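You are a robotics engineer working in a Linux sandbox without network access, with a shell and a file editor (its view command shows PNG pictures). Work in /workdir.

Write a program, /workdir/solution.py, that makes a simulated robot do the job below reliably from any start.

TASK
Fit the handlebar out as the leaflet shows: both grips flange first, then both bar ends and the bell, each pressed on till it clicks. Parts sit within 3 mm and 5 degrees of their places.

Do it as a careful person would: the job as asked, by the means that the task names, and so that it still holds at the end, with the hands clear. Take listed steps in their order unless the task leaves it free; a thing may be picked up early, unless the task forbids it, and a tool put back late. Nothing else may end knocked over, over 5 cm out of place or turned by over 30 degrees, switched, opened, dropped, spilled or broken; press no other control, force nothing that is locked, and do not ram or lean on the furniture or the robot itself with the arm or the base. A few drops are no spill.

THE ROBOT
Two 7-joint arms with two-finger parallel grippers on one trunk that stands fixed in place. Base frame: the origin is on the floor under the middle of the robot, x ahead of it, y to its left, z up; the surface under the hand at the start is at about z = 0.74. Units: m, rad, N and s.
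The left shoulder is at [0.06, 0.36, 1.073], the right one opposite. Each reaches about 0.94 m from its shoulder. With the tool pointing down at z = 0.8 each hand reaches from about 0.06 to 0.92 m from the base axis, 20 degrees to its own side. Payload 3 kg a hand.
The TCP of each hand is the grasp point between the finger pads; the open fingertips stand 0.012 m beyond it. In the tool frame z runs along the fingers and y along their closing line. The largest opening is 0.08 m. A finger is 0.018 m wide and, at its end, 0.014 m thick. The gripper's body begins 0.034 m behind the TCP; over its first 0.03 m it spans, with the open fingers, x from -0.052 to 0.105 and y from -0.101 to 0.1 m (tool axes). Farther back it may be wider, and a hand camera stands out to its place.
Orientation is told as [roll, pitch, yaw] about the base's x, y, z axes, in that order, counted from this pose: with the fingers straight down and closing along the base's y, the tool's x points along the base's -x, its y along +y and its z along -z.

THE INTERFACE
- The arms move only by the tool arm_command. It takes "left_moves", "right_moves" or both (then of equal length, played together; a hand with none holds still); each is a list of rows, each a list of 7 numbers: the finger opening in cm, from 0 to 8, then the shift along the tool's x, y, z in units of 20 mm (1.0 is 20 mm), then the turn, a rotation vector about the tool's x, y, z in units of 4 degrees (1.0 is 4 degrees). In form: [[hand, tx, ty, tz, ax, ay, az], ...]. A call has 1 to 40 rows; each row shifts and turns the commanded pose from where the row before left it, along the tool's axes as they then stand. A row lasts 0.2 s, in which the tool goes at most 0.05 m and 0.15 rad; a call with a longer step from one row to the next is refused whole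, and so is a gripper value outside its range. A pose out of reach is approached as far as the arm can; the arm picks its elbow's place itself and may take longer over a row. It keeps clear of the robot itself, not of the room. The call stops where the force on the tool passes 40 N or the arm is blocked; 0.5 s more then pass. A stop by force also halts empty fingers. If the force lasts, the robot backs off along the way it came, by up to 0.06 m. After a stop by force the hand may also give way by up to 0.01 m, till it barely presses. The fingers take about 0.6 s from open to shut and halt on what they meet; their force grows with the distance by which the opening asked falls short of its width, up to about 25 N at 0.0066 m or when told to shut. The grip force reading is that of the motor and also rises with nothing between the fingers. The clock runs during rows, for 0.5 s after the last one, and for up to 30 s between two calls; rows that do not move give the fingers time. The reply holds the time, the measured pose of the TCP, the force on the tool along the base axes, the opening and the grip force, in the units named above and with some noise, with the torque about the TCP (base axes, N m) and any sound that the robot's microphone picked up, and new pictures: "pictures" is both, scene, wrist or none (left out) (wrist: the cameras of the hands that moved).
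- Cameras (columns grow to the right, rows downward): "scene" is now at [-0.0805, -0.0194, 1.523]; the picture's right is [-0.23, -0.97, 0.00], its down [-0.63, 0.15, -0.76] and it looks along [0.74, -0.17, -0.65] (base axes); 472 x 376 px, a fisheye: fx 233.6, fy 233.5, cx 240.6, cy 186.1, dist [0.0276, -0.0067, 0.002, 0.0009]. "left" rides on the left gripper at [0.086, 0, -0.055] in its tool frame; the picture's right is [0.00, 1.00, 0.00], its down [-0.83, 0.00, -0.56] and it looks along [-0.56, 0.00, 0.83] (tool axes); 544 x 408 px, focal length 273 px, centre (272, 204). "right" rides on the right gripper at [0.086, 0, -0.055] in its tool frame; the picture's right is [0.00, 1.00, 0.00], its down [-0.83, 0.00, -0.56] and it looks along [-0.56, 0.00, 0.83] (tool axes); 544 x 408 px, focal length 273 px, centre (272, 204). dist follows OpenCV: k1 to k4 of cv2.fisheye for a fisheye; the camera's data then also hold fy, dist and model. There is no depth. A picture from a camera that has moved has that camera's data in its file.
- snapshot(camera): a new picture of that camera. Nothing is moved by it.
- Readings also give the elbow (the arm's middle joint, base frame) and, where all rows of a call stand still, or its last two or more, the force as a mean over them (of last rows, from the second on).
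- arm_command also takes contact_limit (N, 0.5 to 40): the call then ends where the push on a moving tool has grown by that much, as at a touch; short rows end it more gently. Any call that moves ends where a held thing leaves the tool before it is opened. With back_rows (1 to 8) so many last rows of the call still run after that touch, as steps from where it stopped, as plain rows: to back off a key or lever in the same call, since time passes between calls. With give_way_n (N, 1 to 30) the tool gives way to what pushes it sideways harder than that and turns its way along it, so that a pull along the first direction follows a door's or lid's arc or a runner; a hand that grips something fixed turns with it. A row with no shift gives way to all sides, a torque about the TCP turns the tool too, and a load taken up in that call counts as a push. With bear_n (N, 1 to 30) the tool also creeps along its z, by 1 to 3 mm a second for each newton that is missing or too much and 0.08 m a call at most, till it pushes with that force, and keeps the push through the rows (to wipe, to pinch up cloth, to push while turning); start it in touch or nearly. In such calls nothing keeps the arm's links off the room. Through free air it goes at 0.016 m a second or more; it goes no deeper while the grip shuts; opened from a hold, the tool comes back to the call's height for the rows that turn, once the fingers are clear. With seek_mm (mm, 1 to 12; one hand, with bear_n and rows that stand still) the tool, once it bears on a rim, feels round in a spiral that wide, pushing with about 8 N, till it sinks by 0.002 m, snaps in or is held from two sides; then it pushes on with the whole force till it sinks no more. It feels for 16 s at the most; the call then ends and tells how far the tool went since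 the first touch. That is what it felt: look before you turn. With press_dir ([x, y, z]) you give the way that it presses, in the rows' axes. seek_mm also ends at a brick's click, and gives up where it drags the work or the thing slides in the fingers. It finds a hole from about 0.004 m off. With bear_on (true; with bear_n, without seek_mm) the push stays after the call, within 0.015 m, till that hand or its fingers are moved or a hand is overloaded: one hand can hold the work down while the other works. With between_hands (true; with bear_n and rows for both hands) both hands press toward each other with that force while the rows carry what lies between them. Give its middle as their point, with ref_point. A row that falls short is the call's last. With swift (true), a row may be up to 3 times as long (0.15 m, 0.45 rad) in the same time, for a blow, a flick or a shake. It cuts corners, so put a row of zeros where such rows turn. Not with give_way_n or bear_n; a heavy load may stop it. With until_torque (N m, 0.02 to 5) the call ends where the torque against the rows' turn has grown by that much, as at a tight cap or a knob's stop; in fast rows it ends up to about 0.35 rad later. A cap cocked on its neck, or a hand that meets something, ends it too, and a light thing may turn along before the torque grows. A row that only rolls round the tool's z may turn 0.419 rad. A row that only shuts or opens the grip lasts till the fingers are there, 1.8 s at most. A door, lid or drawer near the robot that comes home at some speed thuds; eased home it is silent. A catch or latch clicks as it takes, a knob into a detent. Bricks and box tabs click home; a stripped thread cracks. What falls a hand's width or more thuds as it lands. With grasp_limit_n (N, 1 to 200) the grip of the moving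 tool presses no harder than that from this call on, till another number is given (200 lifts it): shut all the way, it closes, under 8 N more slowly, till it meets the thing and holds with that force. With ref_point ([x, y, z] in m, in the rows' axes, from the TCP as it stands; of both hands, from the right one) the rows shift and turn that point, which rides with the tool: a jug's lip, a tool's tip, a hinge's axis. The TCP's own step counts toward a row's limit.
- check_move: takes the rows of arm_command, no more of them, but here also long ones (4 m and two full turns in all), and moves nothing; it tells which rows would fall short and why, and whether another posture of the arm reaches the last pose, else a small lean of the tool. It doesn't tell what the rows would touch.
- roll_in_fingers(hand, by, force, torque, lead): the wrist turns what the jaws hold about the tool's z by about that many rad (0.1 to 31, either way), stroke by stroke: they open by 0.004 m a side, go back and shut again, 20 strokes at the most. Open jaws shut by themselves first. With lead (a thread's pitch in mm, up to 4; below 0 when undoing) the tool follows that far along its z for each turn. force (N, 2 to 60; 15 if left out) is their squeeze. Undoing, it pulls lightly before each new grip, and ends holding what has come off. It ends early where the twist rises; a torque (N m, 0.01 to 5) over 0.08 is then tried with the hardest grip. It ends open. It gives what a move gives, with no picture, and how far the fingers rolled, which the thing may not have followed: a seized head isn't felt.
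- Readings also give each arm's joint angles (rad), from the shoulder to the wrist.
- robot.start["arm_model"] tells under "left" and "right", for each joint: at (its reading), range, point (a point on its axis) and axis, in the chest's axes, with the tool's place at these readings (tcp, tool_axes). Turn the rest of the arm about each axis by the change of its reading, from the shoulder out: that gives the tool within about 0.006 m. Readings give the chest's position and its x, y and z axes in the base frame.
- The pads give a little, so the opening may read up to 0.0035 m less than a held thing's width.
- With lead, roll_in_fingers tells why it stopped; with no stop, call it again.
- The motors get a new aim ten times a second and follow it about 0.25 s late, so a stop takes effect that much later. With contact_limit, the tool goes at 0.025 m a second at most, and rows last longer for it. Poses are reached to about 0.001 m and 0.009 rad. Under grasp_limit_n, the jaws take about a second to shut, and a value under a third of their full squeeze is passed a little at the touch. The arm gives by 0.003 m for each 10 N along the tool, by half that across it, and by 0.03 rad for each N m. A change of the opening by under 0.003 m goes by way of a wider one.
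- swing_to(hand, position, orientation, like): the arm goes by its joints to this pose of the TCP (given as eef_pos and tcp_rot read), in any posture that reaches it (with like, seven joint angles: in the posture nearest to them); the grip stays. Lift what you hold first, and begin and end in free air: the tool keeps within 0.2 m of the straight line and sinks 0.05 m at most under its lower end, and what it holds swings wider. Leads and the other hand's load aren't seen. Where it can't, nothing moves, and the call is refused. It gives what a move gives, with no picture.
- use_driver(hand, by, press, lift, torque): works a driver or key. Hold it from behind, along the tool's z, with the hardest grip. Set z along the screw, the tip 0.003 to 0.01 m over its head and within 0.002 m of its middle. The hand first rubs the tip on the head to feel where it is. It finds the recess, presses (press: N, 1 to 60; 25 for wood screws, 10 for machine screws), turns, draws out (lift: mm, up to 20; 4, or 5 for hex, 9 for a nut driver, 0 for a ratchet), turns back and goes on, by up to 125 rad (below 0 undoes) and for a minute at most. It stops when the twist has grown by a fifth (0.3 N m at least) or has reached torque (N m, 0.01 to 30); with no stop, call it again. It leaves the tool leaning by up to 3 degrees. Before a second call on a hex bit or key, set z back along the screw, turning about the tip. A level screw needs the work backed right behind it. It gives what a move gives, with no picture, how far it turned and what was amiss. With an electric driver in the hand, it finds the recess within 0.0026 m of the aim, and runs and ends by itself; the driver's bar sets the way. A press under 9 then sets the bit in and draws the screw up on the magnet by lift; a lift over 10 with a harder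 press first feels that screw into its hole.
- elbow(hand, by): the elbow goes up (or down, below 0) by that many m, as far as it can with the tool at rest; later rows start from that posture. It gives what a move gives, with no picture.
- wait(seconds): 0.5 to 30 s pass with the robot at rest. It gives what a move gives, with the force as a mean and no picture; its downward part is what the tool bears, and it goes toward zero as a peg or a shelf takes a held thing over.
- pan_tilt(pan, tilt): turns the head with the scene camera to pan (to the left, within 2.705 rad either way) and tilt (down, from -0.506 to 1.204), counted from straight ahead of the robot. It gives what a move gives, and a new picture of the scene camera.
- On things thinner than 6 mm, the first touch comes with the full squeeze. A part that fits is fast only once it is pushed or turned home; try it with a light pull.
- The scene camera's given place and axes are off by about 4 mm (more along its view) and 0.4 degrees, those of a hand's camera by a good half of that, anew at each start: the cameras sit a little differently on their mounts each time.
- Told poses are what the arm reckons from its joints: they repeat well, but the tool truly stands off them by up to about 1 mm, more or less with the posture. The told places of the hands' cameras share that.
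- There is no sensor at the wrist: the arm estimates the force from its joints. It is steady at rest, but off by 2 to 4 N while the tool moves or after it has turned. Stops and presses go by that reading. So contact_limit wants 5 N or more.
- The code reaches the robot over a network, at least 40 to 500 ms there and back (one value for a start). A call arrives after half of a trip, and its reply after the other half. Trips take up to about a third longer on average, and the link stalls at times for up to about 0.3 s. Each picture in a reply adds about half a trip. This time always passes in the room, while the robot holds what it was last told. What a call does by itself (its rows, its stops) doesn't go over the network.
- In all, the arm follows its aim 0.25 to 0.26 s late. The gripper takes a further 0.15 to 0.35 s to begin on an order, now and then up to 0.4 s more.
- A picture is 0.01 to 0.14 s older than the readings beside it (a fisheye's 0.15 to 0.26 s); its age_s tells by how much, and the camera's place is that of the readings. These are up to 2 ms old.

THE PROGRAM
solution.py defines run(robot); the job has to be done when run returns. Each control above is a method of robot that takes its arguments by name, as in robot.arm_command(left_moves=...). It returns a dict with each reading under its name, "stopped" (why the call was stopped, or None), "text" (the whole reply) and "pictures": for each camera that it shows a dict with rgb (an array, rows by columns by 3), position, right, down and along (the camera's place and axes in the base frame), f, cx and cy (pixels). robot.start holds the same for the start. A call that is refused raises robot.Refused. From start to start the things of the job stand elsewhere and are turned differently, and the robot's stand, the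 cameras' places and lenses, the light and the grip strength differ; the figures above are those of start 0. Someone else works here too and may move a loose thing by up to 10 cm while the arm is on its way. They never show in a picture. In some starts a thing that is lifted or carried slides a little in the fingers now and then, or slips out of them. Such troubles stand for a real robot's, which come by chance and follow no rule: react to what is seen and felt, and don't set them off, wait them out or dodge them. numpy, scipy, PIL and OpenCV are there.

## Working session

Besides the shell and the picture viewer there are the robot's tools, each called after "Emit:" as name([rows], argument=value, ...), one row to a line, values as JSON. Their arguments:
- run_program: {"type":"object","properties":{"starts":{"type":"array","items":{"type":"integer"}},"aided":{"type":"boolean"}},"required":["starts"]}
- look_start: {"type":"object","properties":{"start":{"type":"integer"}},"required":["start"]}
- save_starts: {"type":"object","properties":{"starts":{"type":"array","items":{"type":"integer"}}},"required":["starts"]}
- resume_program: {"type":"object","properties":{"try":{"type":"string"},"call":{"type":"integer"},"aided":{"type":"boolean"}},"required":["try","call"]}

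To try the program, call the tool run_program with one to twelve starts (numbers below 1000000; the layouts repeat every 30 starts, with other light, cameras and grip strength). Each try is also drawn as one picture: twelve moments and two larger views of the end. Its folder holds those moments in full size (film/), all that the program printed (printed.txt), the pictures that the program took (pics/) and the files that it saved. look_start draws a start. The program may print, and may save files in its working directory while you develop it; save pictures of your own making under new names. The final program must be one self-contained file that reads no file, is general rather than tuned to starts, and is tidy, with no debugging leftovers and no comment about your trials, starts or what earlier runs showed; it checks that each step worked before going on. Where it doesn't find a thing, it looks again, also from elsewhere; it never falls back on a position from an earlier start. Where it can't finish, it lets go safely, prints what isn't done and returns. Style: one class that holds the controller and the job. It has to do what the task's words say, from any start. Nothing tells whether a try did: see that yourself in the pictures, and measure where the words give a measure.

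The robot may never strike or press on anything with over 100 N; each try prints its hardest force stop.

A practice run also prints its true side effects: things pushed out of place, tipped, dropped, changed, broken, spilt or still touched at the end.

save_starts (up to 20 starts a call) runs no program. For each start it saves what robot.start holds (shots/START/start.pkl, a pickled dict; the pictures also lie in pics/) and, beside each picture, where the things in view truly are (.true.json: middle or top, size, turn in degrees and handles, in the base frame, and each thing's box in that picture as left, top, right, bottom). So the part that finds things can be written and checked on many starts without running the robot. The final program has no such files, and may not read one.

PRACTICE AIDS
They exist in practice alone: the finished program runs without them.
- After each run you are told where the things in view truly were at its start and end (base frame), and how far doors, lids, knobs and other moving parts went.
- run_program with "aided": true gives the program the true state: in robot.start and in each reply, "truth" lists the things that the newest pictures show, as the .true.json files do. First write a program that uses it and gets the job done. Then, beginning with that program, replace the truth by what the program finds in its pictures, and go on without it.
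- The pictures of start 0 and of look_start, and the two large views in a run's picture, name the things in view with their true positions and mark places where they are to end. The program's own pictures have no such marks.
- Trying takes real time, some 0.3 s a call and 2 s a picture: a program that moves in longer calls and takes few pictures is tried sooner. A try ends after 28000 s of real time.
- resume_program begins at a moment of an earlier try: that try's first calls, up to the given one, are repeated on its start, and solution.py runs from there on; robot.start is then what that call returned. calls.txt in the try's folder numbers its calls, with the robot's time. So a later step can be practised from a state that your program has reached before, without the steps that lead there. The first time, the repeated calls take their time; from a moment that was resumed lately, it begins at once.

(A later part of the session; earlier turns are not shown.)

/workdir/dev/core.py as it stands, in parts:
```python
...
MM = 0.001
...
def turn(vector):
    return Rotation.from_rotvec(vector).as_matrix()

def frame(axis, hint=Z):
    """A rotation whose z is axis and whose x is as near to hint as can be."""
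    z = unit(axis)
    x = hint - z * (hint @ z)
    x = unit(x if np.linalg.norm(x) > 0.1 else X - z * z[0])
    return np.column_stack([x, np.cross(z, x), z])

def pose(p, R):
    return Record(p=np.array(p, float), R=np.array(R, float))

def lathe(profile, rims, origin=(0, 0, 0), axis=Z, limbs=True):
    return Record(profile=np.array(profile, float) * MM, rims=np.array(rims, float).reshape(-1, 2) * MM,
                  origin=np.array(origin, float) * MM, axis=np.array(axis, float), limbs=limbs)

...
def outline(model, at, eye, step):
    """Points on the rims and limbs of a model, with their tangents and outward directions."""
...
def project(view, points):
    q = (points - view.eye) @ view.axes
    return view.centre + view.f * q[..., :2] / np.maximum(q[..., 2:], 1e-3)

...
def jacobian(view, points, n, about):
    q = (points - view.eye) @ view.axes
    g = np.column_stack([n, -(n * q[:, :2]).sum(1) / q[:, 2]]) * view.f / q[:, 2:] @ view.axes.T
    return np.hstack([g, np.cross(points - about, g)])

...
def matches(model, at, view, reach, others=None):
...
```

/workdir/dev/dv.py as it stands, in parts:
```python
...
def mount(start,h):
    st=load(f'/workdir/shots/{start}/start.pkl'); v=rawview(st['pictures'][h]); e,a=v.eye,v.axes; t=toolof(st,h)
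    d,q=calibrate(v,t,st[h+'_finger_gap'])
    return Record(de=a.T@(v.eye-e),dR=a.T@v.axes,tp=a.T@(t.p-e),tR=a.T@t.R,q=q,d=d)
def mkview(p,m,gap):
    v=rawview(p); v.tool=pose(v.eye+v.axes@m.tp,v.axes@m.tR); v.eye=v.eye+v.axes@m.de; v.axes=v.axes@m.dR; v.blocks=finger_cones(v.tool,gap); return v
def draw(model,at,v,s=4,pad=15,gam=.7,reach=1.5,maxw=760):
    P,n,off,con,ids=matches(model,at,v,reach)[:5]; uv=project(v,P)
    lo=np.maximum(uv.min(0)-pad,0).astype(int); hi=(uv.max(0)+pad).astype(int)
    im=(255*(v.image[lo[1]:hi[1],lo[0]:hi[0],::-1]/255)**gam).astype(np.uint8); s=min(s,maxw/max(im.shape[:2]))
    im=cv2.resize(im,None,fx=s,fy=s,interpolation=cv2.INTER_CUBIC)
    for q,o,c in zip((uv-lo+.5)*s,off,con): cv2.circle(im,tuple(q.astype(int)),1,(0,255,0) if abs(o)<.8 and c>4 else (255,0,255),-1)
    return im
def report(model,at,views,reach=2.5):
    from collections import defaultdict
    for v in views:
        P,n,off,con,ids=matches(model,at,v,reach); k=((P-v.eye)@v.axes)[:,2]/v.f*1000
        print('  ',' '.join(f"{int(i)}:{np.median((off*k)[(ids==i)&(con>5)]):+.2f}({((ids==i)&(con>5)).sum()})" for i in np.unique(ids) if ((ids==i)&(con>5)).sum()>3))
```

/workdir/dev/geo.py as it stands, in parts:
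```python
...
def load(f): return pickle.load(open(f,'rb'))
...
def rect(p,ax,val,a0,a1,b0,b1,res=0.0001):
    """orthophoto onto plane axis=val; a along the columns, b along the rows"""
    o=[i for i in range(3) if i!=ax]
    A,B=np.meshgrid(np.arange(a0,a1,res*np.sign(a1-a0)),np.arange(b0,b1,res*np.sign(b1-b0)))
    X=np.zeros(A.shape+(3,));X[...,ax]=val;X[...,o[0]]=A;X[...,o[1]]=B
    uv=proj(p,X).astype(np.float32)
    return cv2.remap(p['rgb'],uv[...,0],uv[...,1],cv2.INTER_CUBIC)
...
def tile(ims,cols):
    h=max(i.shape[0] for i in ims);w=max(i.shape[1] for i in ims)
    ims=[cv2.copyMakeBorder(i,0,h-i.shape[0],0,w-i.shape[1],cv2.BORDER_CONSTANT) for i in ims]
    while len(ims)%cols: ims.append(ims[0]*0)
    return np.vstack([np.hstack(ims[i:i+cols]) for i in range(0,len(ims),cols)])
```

View /workdir/tmp/a.png

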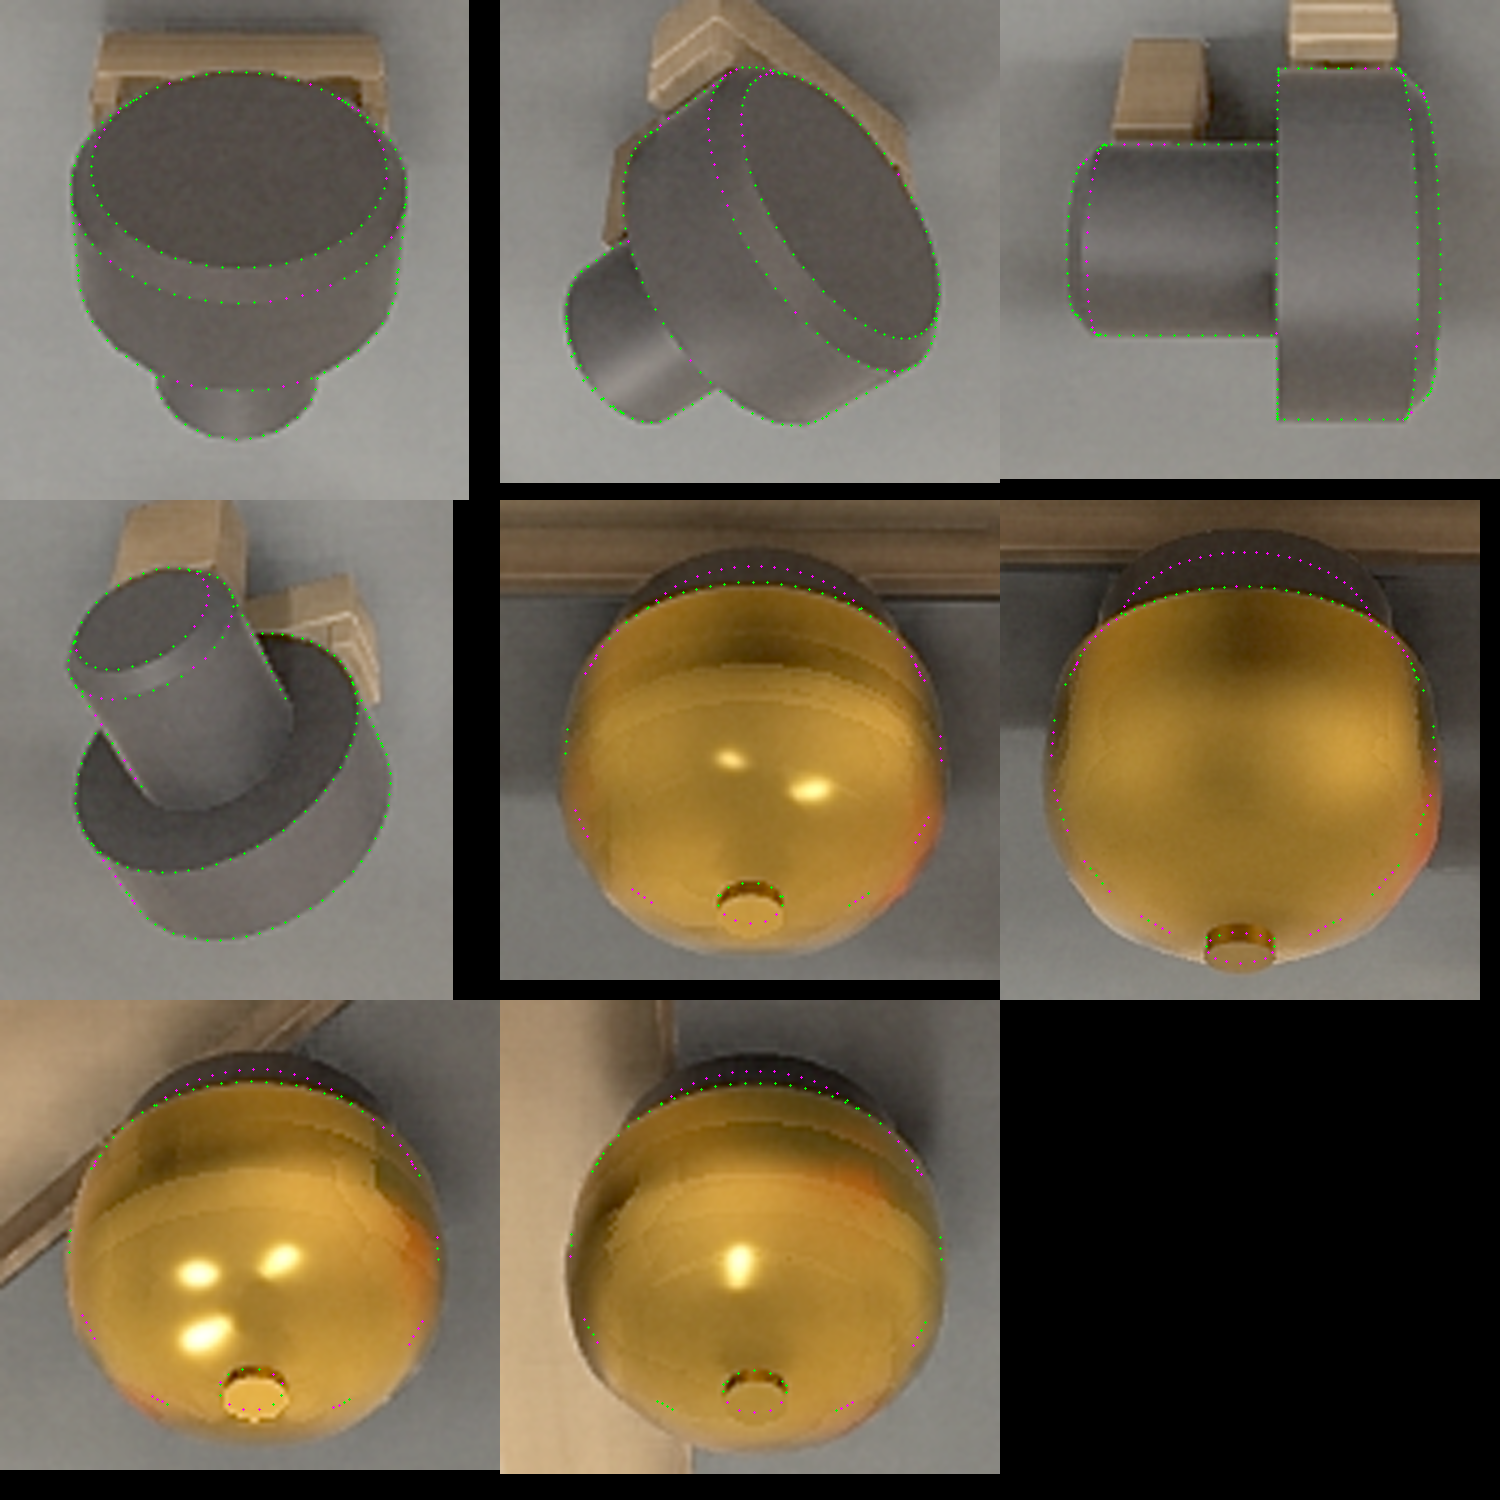

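```bash
cd /workdir; cat > dev/dimfit.py <<'EOF'
from dv import *
from scipy.spatial import cKDTree
def dimfit(make,d0,groups,reaches=(4,3,2,1.5,1.5,1.5),dsig=1.0,spread=(.01,.1),show=True):
    """groups: list of (pose guess, views, spread); one pose each, dims (mm) shared"""
    d=np.array(d0,float); nd=len(d); P=[pose(g[0].p,g[0].R) for g in groups]; drift=np.zeros(nd+6*len(P))
    pri=np.r_[np.ones(nd)/np.asarray(dsig)**2,np.concatenate([np.repeat(g[2],6//len(g[2]))**-2. for g in groups])]
    for reach in reaches:
        Js=[];ms=[];ws=[]
        for gi,(at,g) in enumerate(zip(P,groups)):
            for v in g[1]:
                M=make(d); pts,n,off,con,ids=matches(M,at,v,reach)
                if not len(pts): continue
                J=np.zeros((len(pts),len(drift))); J[:,nd+6*gi:nd+6*gi+6]=jacobian(v,pts,n,at.p)
                st=np.clip(3*np.linalg.norm(at.p-v.eye)/v.f,MM,3*MM)
                for k in range(nd):
                    e=d.copy(); e[k]+=1e-4; q,_,_,i2=outline(make(e),at,v.eye,st)
                    dist,j=cKDTree(np.c_[q,i2]).query(np.c_[pts,ids])
                    J[:,k]=((project(v,q[j])-project(v,pts))*n).sum(1)/1e-4*(dist<2e-6)
                Js.append(J);ms.append(off);ws.append(np.clip(con/12,0,1)**2/4)
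        J=np.vstack(Js);m=np.concatenate(ms);w0=np.concatenate(ws); step=np.zeros(len(drift)); sc=max(.5,reach/3)
        for sh in(4,2,1.4,1,1):
            w=w0/(1+((m-J@step)/(sc*sh))**2)**2/sc**2; H=J.T*w@J+np.diag(pri)
            step=np.linalg.solve(H,J.T@(w*m)-pri*drift)
        drift+=step; d+=step[:nd]
        P=[pose(a.p+step[nd+6*i:nd+6*i+3],turn(step[nd+6*i+3:nd+6*i+6])@a.R) for i,a in enumerate(P)]
    if show: print('dims',d,'+-',np.sqrt(np.diag(np.linalg.inv(H)))[:nd],'inl',np.mean(abs(m-J@step)<.8))
    return d,P
def views(start,h,names,run='007',gap=.08):
    m=mount(start,h); return [mkview(load(f'runs/{run}_start{start}/snap_{n}_{h}.pkl'),m,gap) for n in names]
def truth(start,name):
    import json
    return [np.array(t['centre']) for t in json.load(open(f'shots/{start}/pics/000_scene.true.json'))['things'] if name in t['name']]
EOF
cat > dev/t4.py <<'EOF'
from dimfit import *
def bell(d):
    rb,s0,R,s1,H,rk,top,R0=d
    t=np.radians(np.arange(0,81,5)); dome=np.c_[s1+H*np.sin(t),R*np.cos(t)]
    return [lathe([(0,rb),(s0,rb),(s0,R0),*dome,(dome[-1,0],rk),(top,rk)],[(0,rb),(s0,R0),(top,rk)])]
G=[]
for s in(0,3,13):
    c=truth(s,'bell')[0]; G.append((pose([c[0],c[1],.7515],frame(Z)),views(s,'left',['l0','l1','l2']),(.002,.002,.0007,.001,.001,.001)))
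d,P=dimfit(bell,[17.5,8,20,16,14.5,3,32,20],G,reaches=(5,4,3,3,2,2,1.5,1.5),dsig=2)
for p in P: print(p.p*1000)
ims=[draw(bell(d),p,g[1][i],s=5,maxw=500) for p,g in zip(P,G) for i in(1,2)]
report(bell(d),P[0],G[0][1])
def plug(d):
    a,ra,b,R,rs,c,e,rt=d
    return [lathe([(-a,ra),(-b,R),(0,R),(0,rs),(c,rs),(e,rt)],[(-a,ra),(-b,R),(0,R),(c,rs),(e,rt)])]
G=[]
for s in(0,3,13):
  for h,sg in(('left',1),('right',-1)):
    c=max(truth(s,'bar end'),key=lambda c:sg*c[1])
    for v in views(s,h,['p0','p1','p2','p3']): G.append((pose(c+[0,sg*.0025,.0004],frame(-sg*Y)),[v],(.003,.003,.0007,.005,.005,.005)))
d,P=dimfit(plug,[13,13.5,11,15.5,8.5,16,18,6.8],G)
print(np.array([(p.p-g[0].p)*1000 for p,g in zip(P,G)]).T)
cv2.imwrite('tmp/a.png',tile(ims,3))
EOF
python3 dev/t4.py
```

```text
dims [17.07 10.42 19.77 17.62 15.56  3.   32.   20.11] +- [0.11 0.16 0.12 0.55 0.72 2.   2.   0.09] inl 0.7941495124593716
[417.    39.6  752.73]
[533.91  57.55 751.79]
[548.4  192.01 751.68]
   0:-0.04(22) 1:+0.03(34) 52:+0.03(4)
   0:+0.05(30) 1:-0.02(42) 52:-0.04(9)
   0:+0.07(39) 1:-0.07(49) 50:+0.08(4) 52:-0.14(12)
dims [13.17 13.7  11.08 15.64  8.58 16.45 17.97  7.03] +- [0.04 0.04 0.04 0.03 0.03 0.05 0.06 0.05] inl 0.8702123437189918
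[[ 0.85  0.5  -0.21 -0.89  0.25 -0.05 -0.73 -1.32  1.47  0.75 -0.29 -0.34 -0.15 -0.01 -0.19 -0.45 -1.56 -0.56 -0.38 -0.44  0.05 -0.   -0.3   0.64]
 [-1.79 -0.73 -0.72 -1.73  0.26 -0.43 -0.04  0.8  -0.21 -0.48 -0.27 -0.67 -0.32 -0.65 -0.97 -0.9  -1.59 -1.38 -0.56  0.64 -0.92 -0.43 -0.04  0.2 ]
 [ 0.67  0.61  0.61  0.87  0.23  0.27  0.17  0.32 -0.44 -0.73 -0.5  -0.35 -0.15 -0.19 -0.36  0.02  0.02 -0.03 -0.09  0.   -0.08 -0.43 -0.43  0.  ]]
```

View /workdir/tmp/a.png

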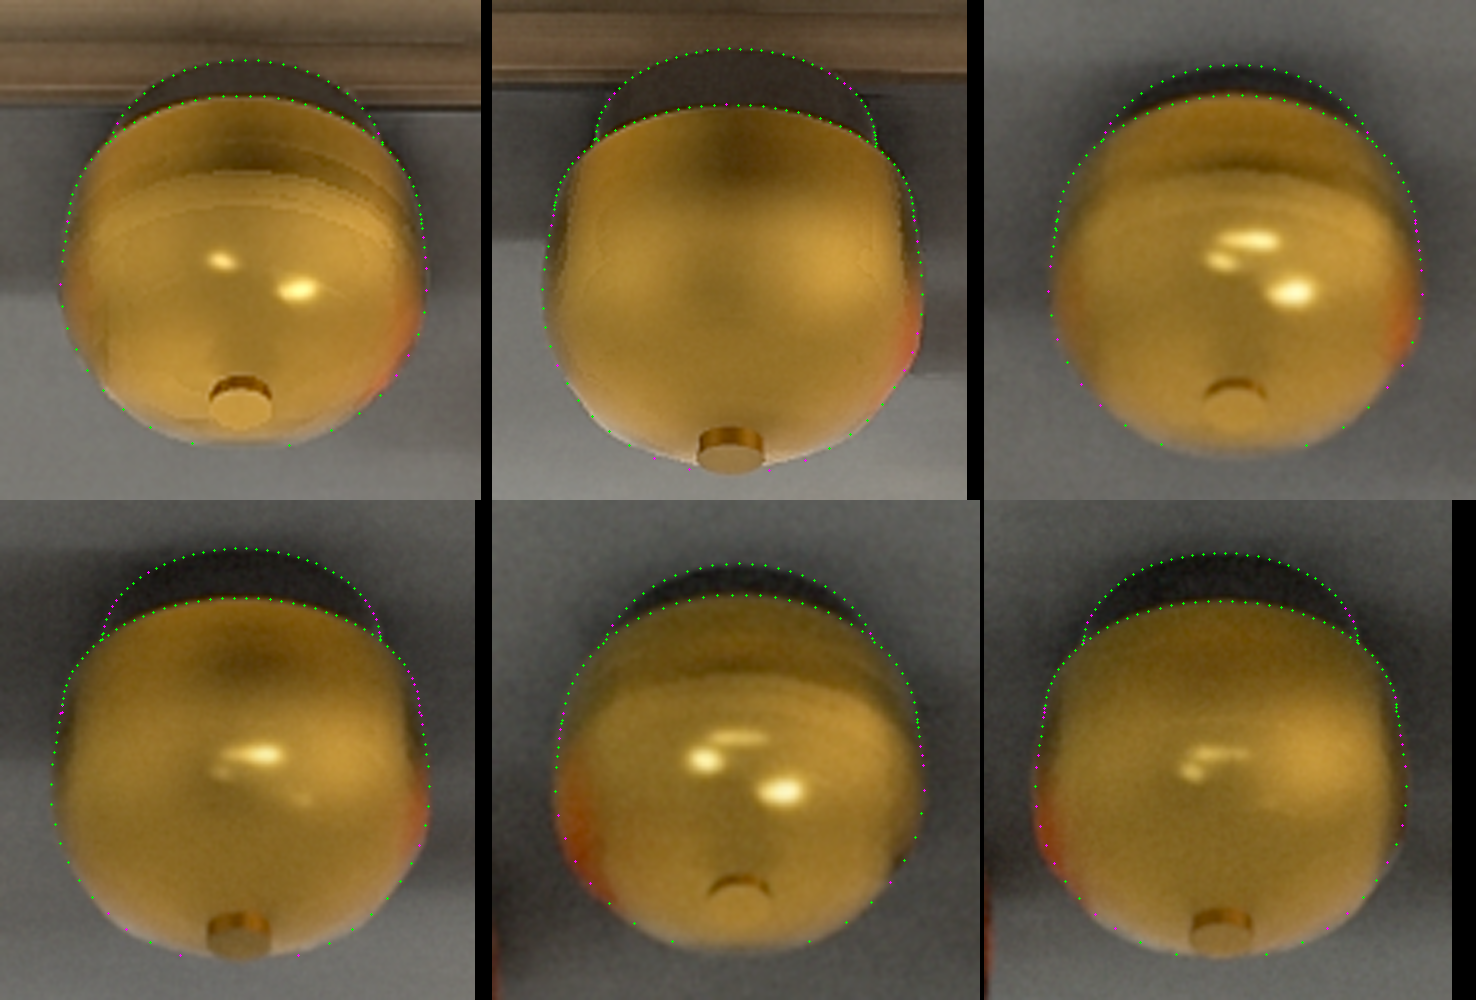

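```bash
cd /workdir; cat > dev/t4.py <<'EOF'
from dimfit import *
def bell(d):
    rb,s0,R,s1,H,rk,top,pw=d
    t=np.radians(np.arange(0,86,5)); dome=np.c_[s1+H*np.sin(t)**pw,R*np.cos(t)**pw]; dome=dome[dome[:,1]>3.2]
    return [lathe([(0,rb),(s0,rb),(s0,R),*dome],[(0,rb),(s0,R)]),lathe([(30,rk),(top,rk)],[(top,rk)],limbs=False)]
G=[]
for s in(0,3,13):
    c=truth(s,'bell')[0]; G.append((pose([c[0],c[1],.7515],frame(Z)),views(s,'left',['l0','l1','l2']),(.002,.002,.0007,.001,.001,.001)))
d,P=dimfit(bell,[17,10.4,20,18,14,3,33.7,1],G,reaches=(2,2,2,2,1.5,1.5),dsig=[1,1,1,2,2,1,1,.1])
for p in P: print(p.p*1000)
ims=[draw(bell(d),p,g[1][i],s=5,maxw=400) for p,g in zip(P,G) for i in(2,)]
def bar(d):
    L,r,ri,c0,c1,rc,k,rk,py,mw,rm,rb,hb,rp,hp,rs=d
    return [lathe([(-L,r),(L,r)],[(-L,r),(-L,ri),(L,r),(L,ri)],axis=Y),
     lathe([(-c1,rc),(-c0,rc)],[(-c1,rc),(-c0,rc),(-c1,r),(-c0,r)],axis=Y),
     lathe([(c0,rc),(c1,rc)],[(c1,rc),(c0,rc),(c1,r),(c0,r)],axis=Y),
     lathe([(-k,rk),(k,rk)],[(-k,rk),(k,rk),(-k,r),(k,r)],axis=Y),
     lathe([(py-mw,rm),(py+mw,rm)],[(py-mw,rm),(py+mw,rm),(py-mw,r),(py+mw,r)],axis=Y),
     lathe([(8,rb),(hb,rb),(hb,rp),(hp,rp)],[(hb,rb),(hp,rp),(hb,rp)],origin=(0,py,0)),
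     lathe([(-85,rs),(-12,rs)],[])]
G=[]
for s in(0,3,13):
    c=truth(s,'silver')[0]; c[2]=.88
    for h in('left','right'):
        for names in (['b3','b4','b5','b6','b7'],['b1'],['b2'],['far']):
            G.append((pose(c,np.eye(3)),views(s,h,names),(.002,.002,.001,.004,.004,.004)))
    for names in(['n0','n1'],['n2'],['n3'],['n4'],['n5']): G.append((pose(c,np.eye(3)),views(s,'left',names),(.002,.002,.001,.004,.004,.004)))
d,P=dimfit(bar,[210,11,9,86,90,14,25,17,55,8,13,8.5,17,4,25,14],G,reaches=(6,5,4,3,2,2,1.5,1.5),dsig=2)
print(np.array([(p.p-g[0].p)*1000 for p,g in zip(P,G)]).T)
def crop(at,v,centre,half,s):
    P_,n,off,con,ids=matches(bar(d),at,v,1.5); uv=project(v,P_); lo=(project(v,centre)-half).astype(int).clip(0)
    im=cv2.resize((255*(v.image[lo[1]:lo[1]+2*half[1],lo[0]:lo[0]+2*half[0],::-1]/255)**.7).astype(np.uint8),None,fx=s,fy=s,interpolation=cv2.INTER_CUBIC)
    for q,o,c in zip((uv-lo+.5)*s,off,con): cv2.circle(im,tuple(q.astype(int)),1,(0,255,0) if abs(o)<.8 and c>4 else (255,0,255),-1)
    return im
im2=[crop(P[0],G[0][1][1],P[0].p+[0,.17,0],np.array([60,90]),4),crop(P[8],G[8][1][1],P[8].p+[0,.055,0.01],np.array([60,90]),4),crop(P[10],G[10][1][0],P[10].p+[0,.055,0],np.array([80,90]),4)]
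A=tile(ims,3);B=np.hstack([cv2.copyMakeBorder(i,0,720-i.shape[0],0,0,0) for i in im2])
cv2.imwrite('tmp/a.png',np.vstack([cv2.copyMakeBorder(A,0,0,0,B.shape[1]-A.shape[1],0),B]))
EOF
python3 dev/t4.py
```

```text
dims [16.77 10.61 19.94 17.36 15.54  2.96 34.01  0.96] +- [0.13 0.19 0.07 0.81 0.64 0.06 0.17 0.06] inl 0.7737154150197628
[416.81  39.61 752.53]
[533.7   57.54 751.61]
[548.   191.99 751.77]
dims [210.45  11.06   8.88  86.53  91.2   14.07  23.6   16.06  55.53   7.84  13.15   8.84  17.23   3.96  26.68  14.85] +- [0.13 0.01 0.03 0.07 0.08 0.02 0.03 0.02 0.06 0.03 0.02 0.03 0.05 0.03 0.06 0.03] inl 0.8835213003972421
[[ 0.08 -1.29 -0.33 -1.85 -0.4  -1.94 -1.53 -3.16  0.35 -0.06 -0.75 -1.26 -1.28  0.79 -1.19 -0.75 -1.38  0.34 -1.14 -0.89 -1.1   0.84 -0.19 -0.86 -0.79 -0.86 -1.5  -0.69 -1.57 -1.04  0.41 -1.19
  -0.92 -0.84 -1.52 -1.1  -0.58 -0.75 -0.69]
 [-0.16  1.04  0.95  0.38 -0.61 -1.24 -1.22 -0.72  0.09  0.62  0.06 -0.07 -1.15  0.18  1.12  1.09  0.37 -0.85  1.73 -1.89 -1.9   0.16  0.41 -0.12 -0.03 -1.62  0.43  1.3   0.93  0.86 -1.39  0.66
  -1.37 -0.6   0.1   0.34  0.47  0.43  0.36]
 [-1.67 -1.17 -1.13 -1.   -2.76 -1.83 -1.98 -2.02 -1.58 -1.3  -1.86 -2.02 -1.56 -3.21 -1.96 -1.05 -2.25 -2.36 -1.62 -1.62 -2.21 -3.13 -2.76 -2.59 -3.04 -2.1  -1.19 -1.82 -0.96 -1.22 -1.68 -0.57
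  -1.39 -1.75 -2.   -2.01 -2.1  -2.17 -1.53]]
```

View /workdir/tmp/a.png

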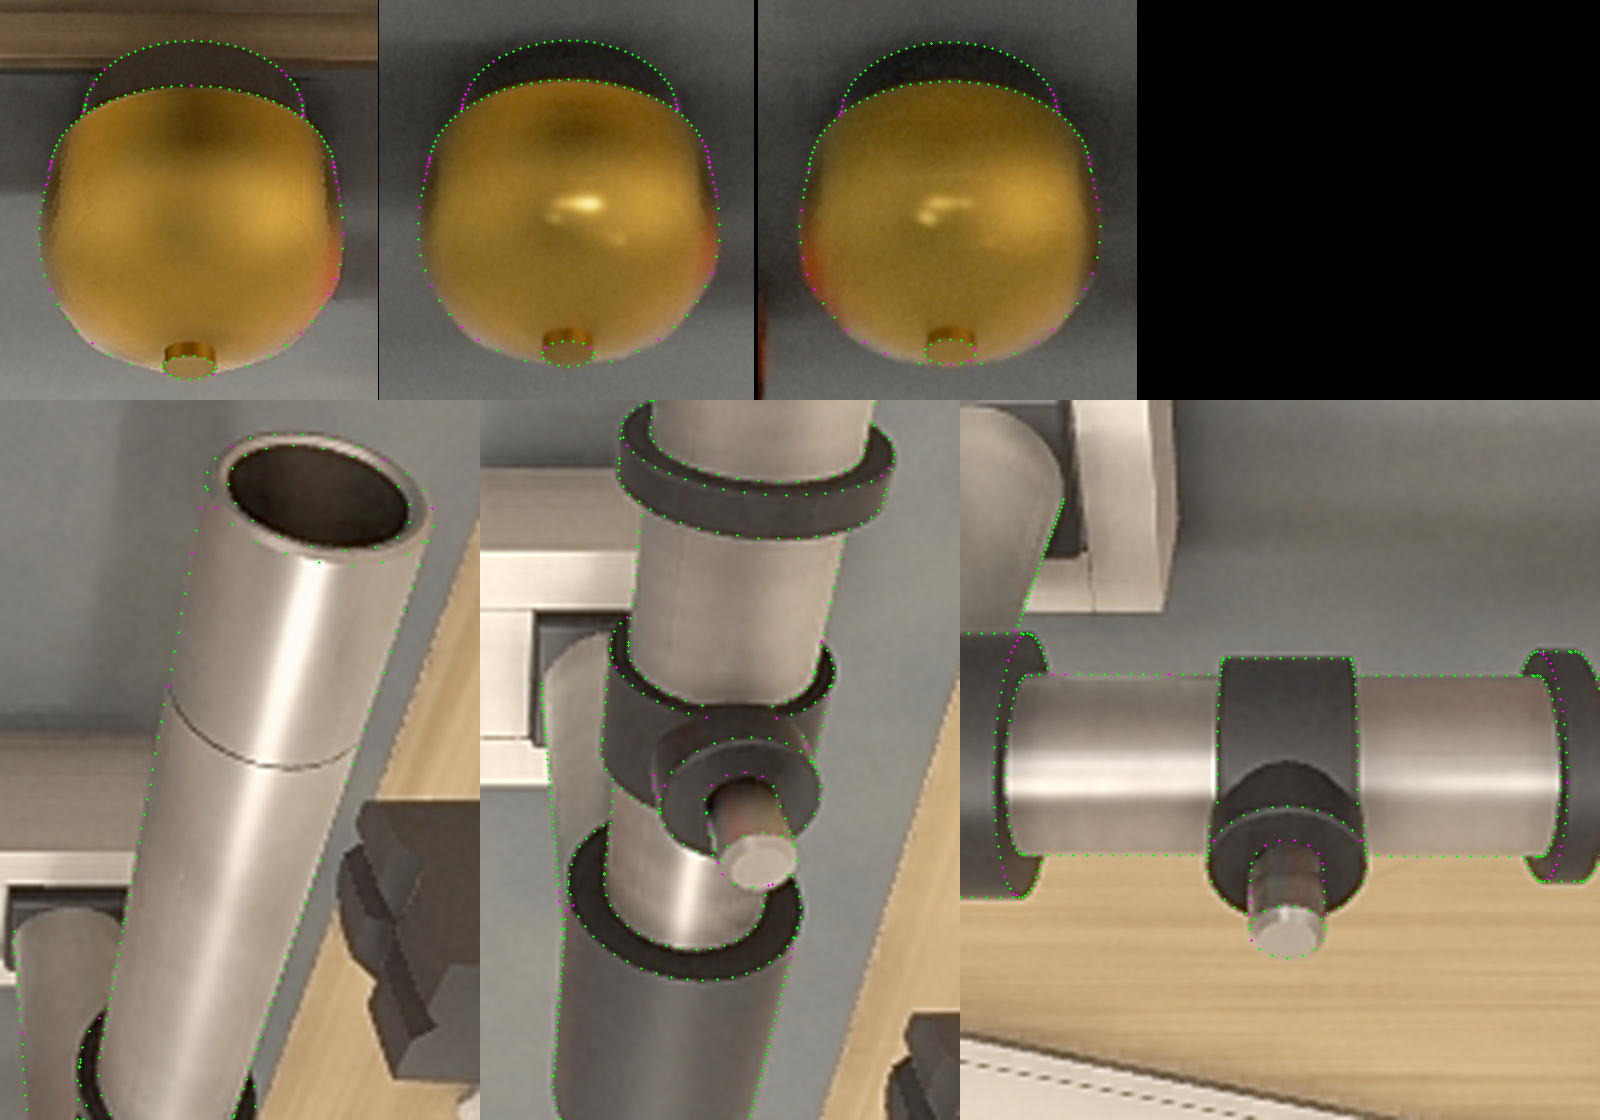

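```bash
cd /workdir; python3 -c "
import sys; sys.path.insert(0,'dev')
from geo import *
ims=[]
for n in('hand0','hand1'):
    p=load(f'runs/007_start3/snap_{n}_right.pkl'); print(p['position'],p['along'])
    im=rect(p,1,0.12,0.28,0.62,1.42,1.07,0.0005)[:,:,::-1].copy()
    for x in range(-150,151,50): cv2.line(im,(340+2*x,0),(340+2*x,700),(0,255,255),1); cv2.putText(im,str(-x),(340+2*x,12),0,.4,(0,0,255))
    for z in range(0,301,50): cv2.line(im,(0,640-2*z),(680,640-2*z),(0,255,255),1); cv2.putText(im,str(z),(2,640-2*z),0,.4,(0,0,255))
    ims.append(im)
cv2.imwrite('tmp/a.png',tile(ims,2))
"
```

```text
[ 0.4508 -0.3129  1.1088] [2.0e-04 1.0e+00 1.3e-03]
[ 0.4505 -0.313   1.1088] [0.0014 1.     0.0014]
```

View /workdir/tmp/a.png

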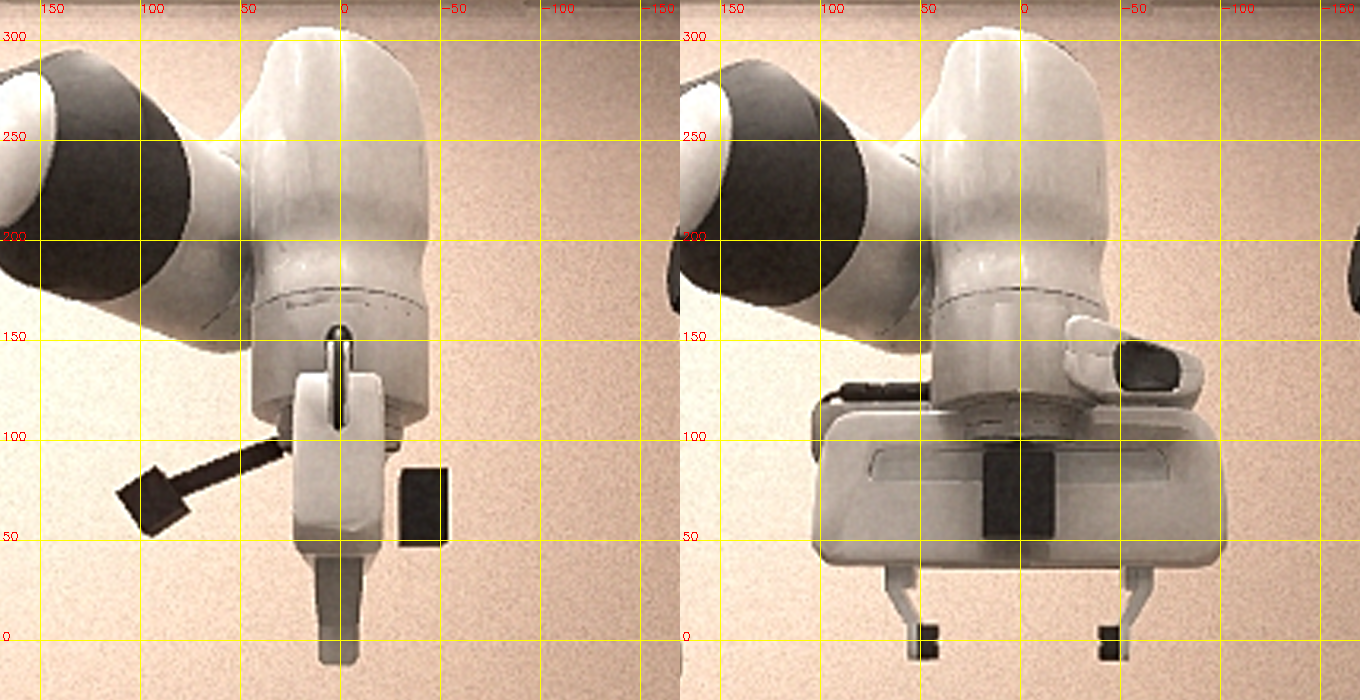

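```bash
cd /workdir; cat > dev/t5.py <<'EOF'
from dimfit import *
import json,colorsys
rows={k:[] for k in('grip','bell','bar end','board','wood','clamp')}
for s in range(30):
    st=load(f'shots/{s}/start.pkl')
    for h in('left','right'):
        v=mkview(st['pictures'][h],mount(s,h),.08)
        T=json.load(open(f'shots/{s}/pics/000_{h}.true.json'))['things']
        g=[t['centre'] for t in json.load(open(f'shots/{s}/pics/000_scene.true.json'))['things'] if 'grip' in t['name']]
        if len(g)<2: continue
        c=np.mean(g,0)
        pts=[(k,t['centre']) for t in T for k in('grip','bell','bar end') if k in t['name']]+[('board',c+[.06,.35*(1 if h=='left' else -1),-.02]),('wood',c+[0,.48*(1 if h=='left' else -1),-.035]),('clamp',c+[.14,0,.103])]
        for k,p in pts:
            uv=project(v,np.array(p)).round().astype(int)
            if (uv<6).any() or uv[0]>538 or uv[1]>275: continue
            rows[k].append(np.median(v.image[uv[1]-4:uv[1]+5,uv[0]-4:uv[0]+5].reshape(-1,3),0))
for k,r in rows.items():
    r=np.array(r); hsv=cv2.cvtColor(r[None].astype(np.float32)/255,cv2.COLOR_RGB2HSV)[0]
    print(k,len(r),'H',np.percentile(hsv[:,0],[0,10,50,90,100]),'S',np.percentile(hsv[:,1],[0,10,50,90,100]),'V',np.percentile(hsv[:,2]*255,[0,10,50,90,100]))
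EOF
python3 dev/t5.py
```

```text
grip 88 H [17.04 17.82 18.54 19.25 21.32] S [0.77 0.8  0.82 0.85 0.87] V [169.  182.4 206.  239.3 255. ]
bell 51 H [35.58 37.28 38.79 42.29 48.35] S [0.49 0.58 0.75 0.82 0.85] V [120. 128. 164. 217. 234.]
bar end 59 H [ 0. 12. 30. 60. 75.] S [0.02 0.04 0.1  0.16 0.23] V [30.  33.  46.  57.2 70. ]
board 59 H [ 30.    43.31  68.57 136.   180.  ] S [0.01 0.03 0.06 0.1  0.15] V [ 59.   72.6  84.   97.4 118. ]
wood 57 H [30.43 32.09 34.52 36.91 38.64] S [0.4  0.42 0.45 0.49 0.51] V [119.  128.  156.  191.8 220. ]
clamp 51 H [ 12.    16.36  30.    46.67 300.  ] S [0.02 0.05 0.1  0.17 0.19] V [44. 50. 57. 70. 77.]
```

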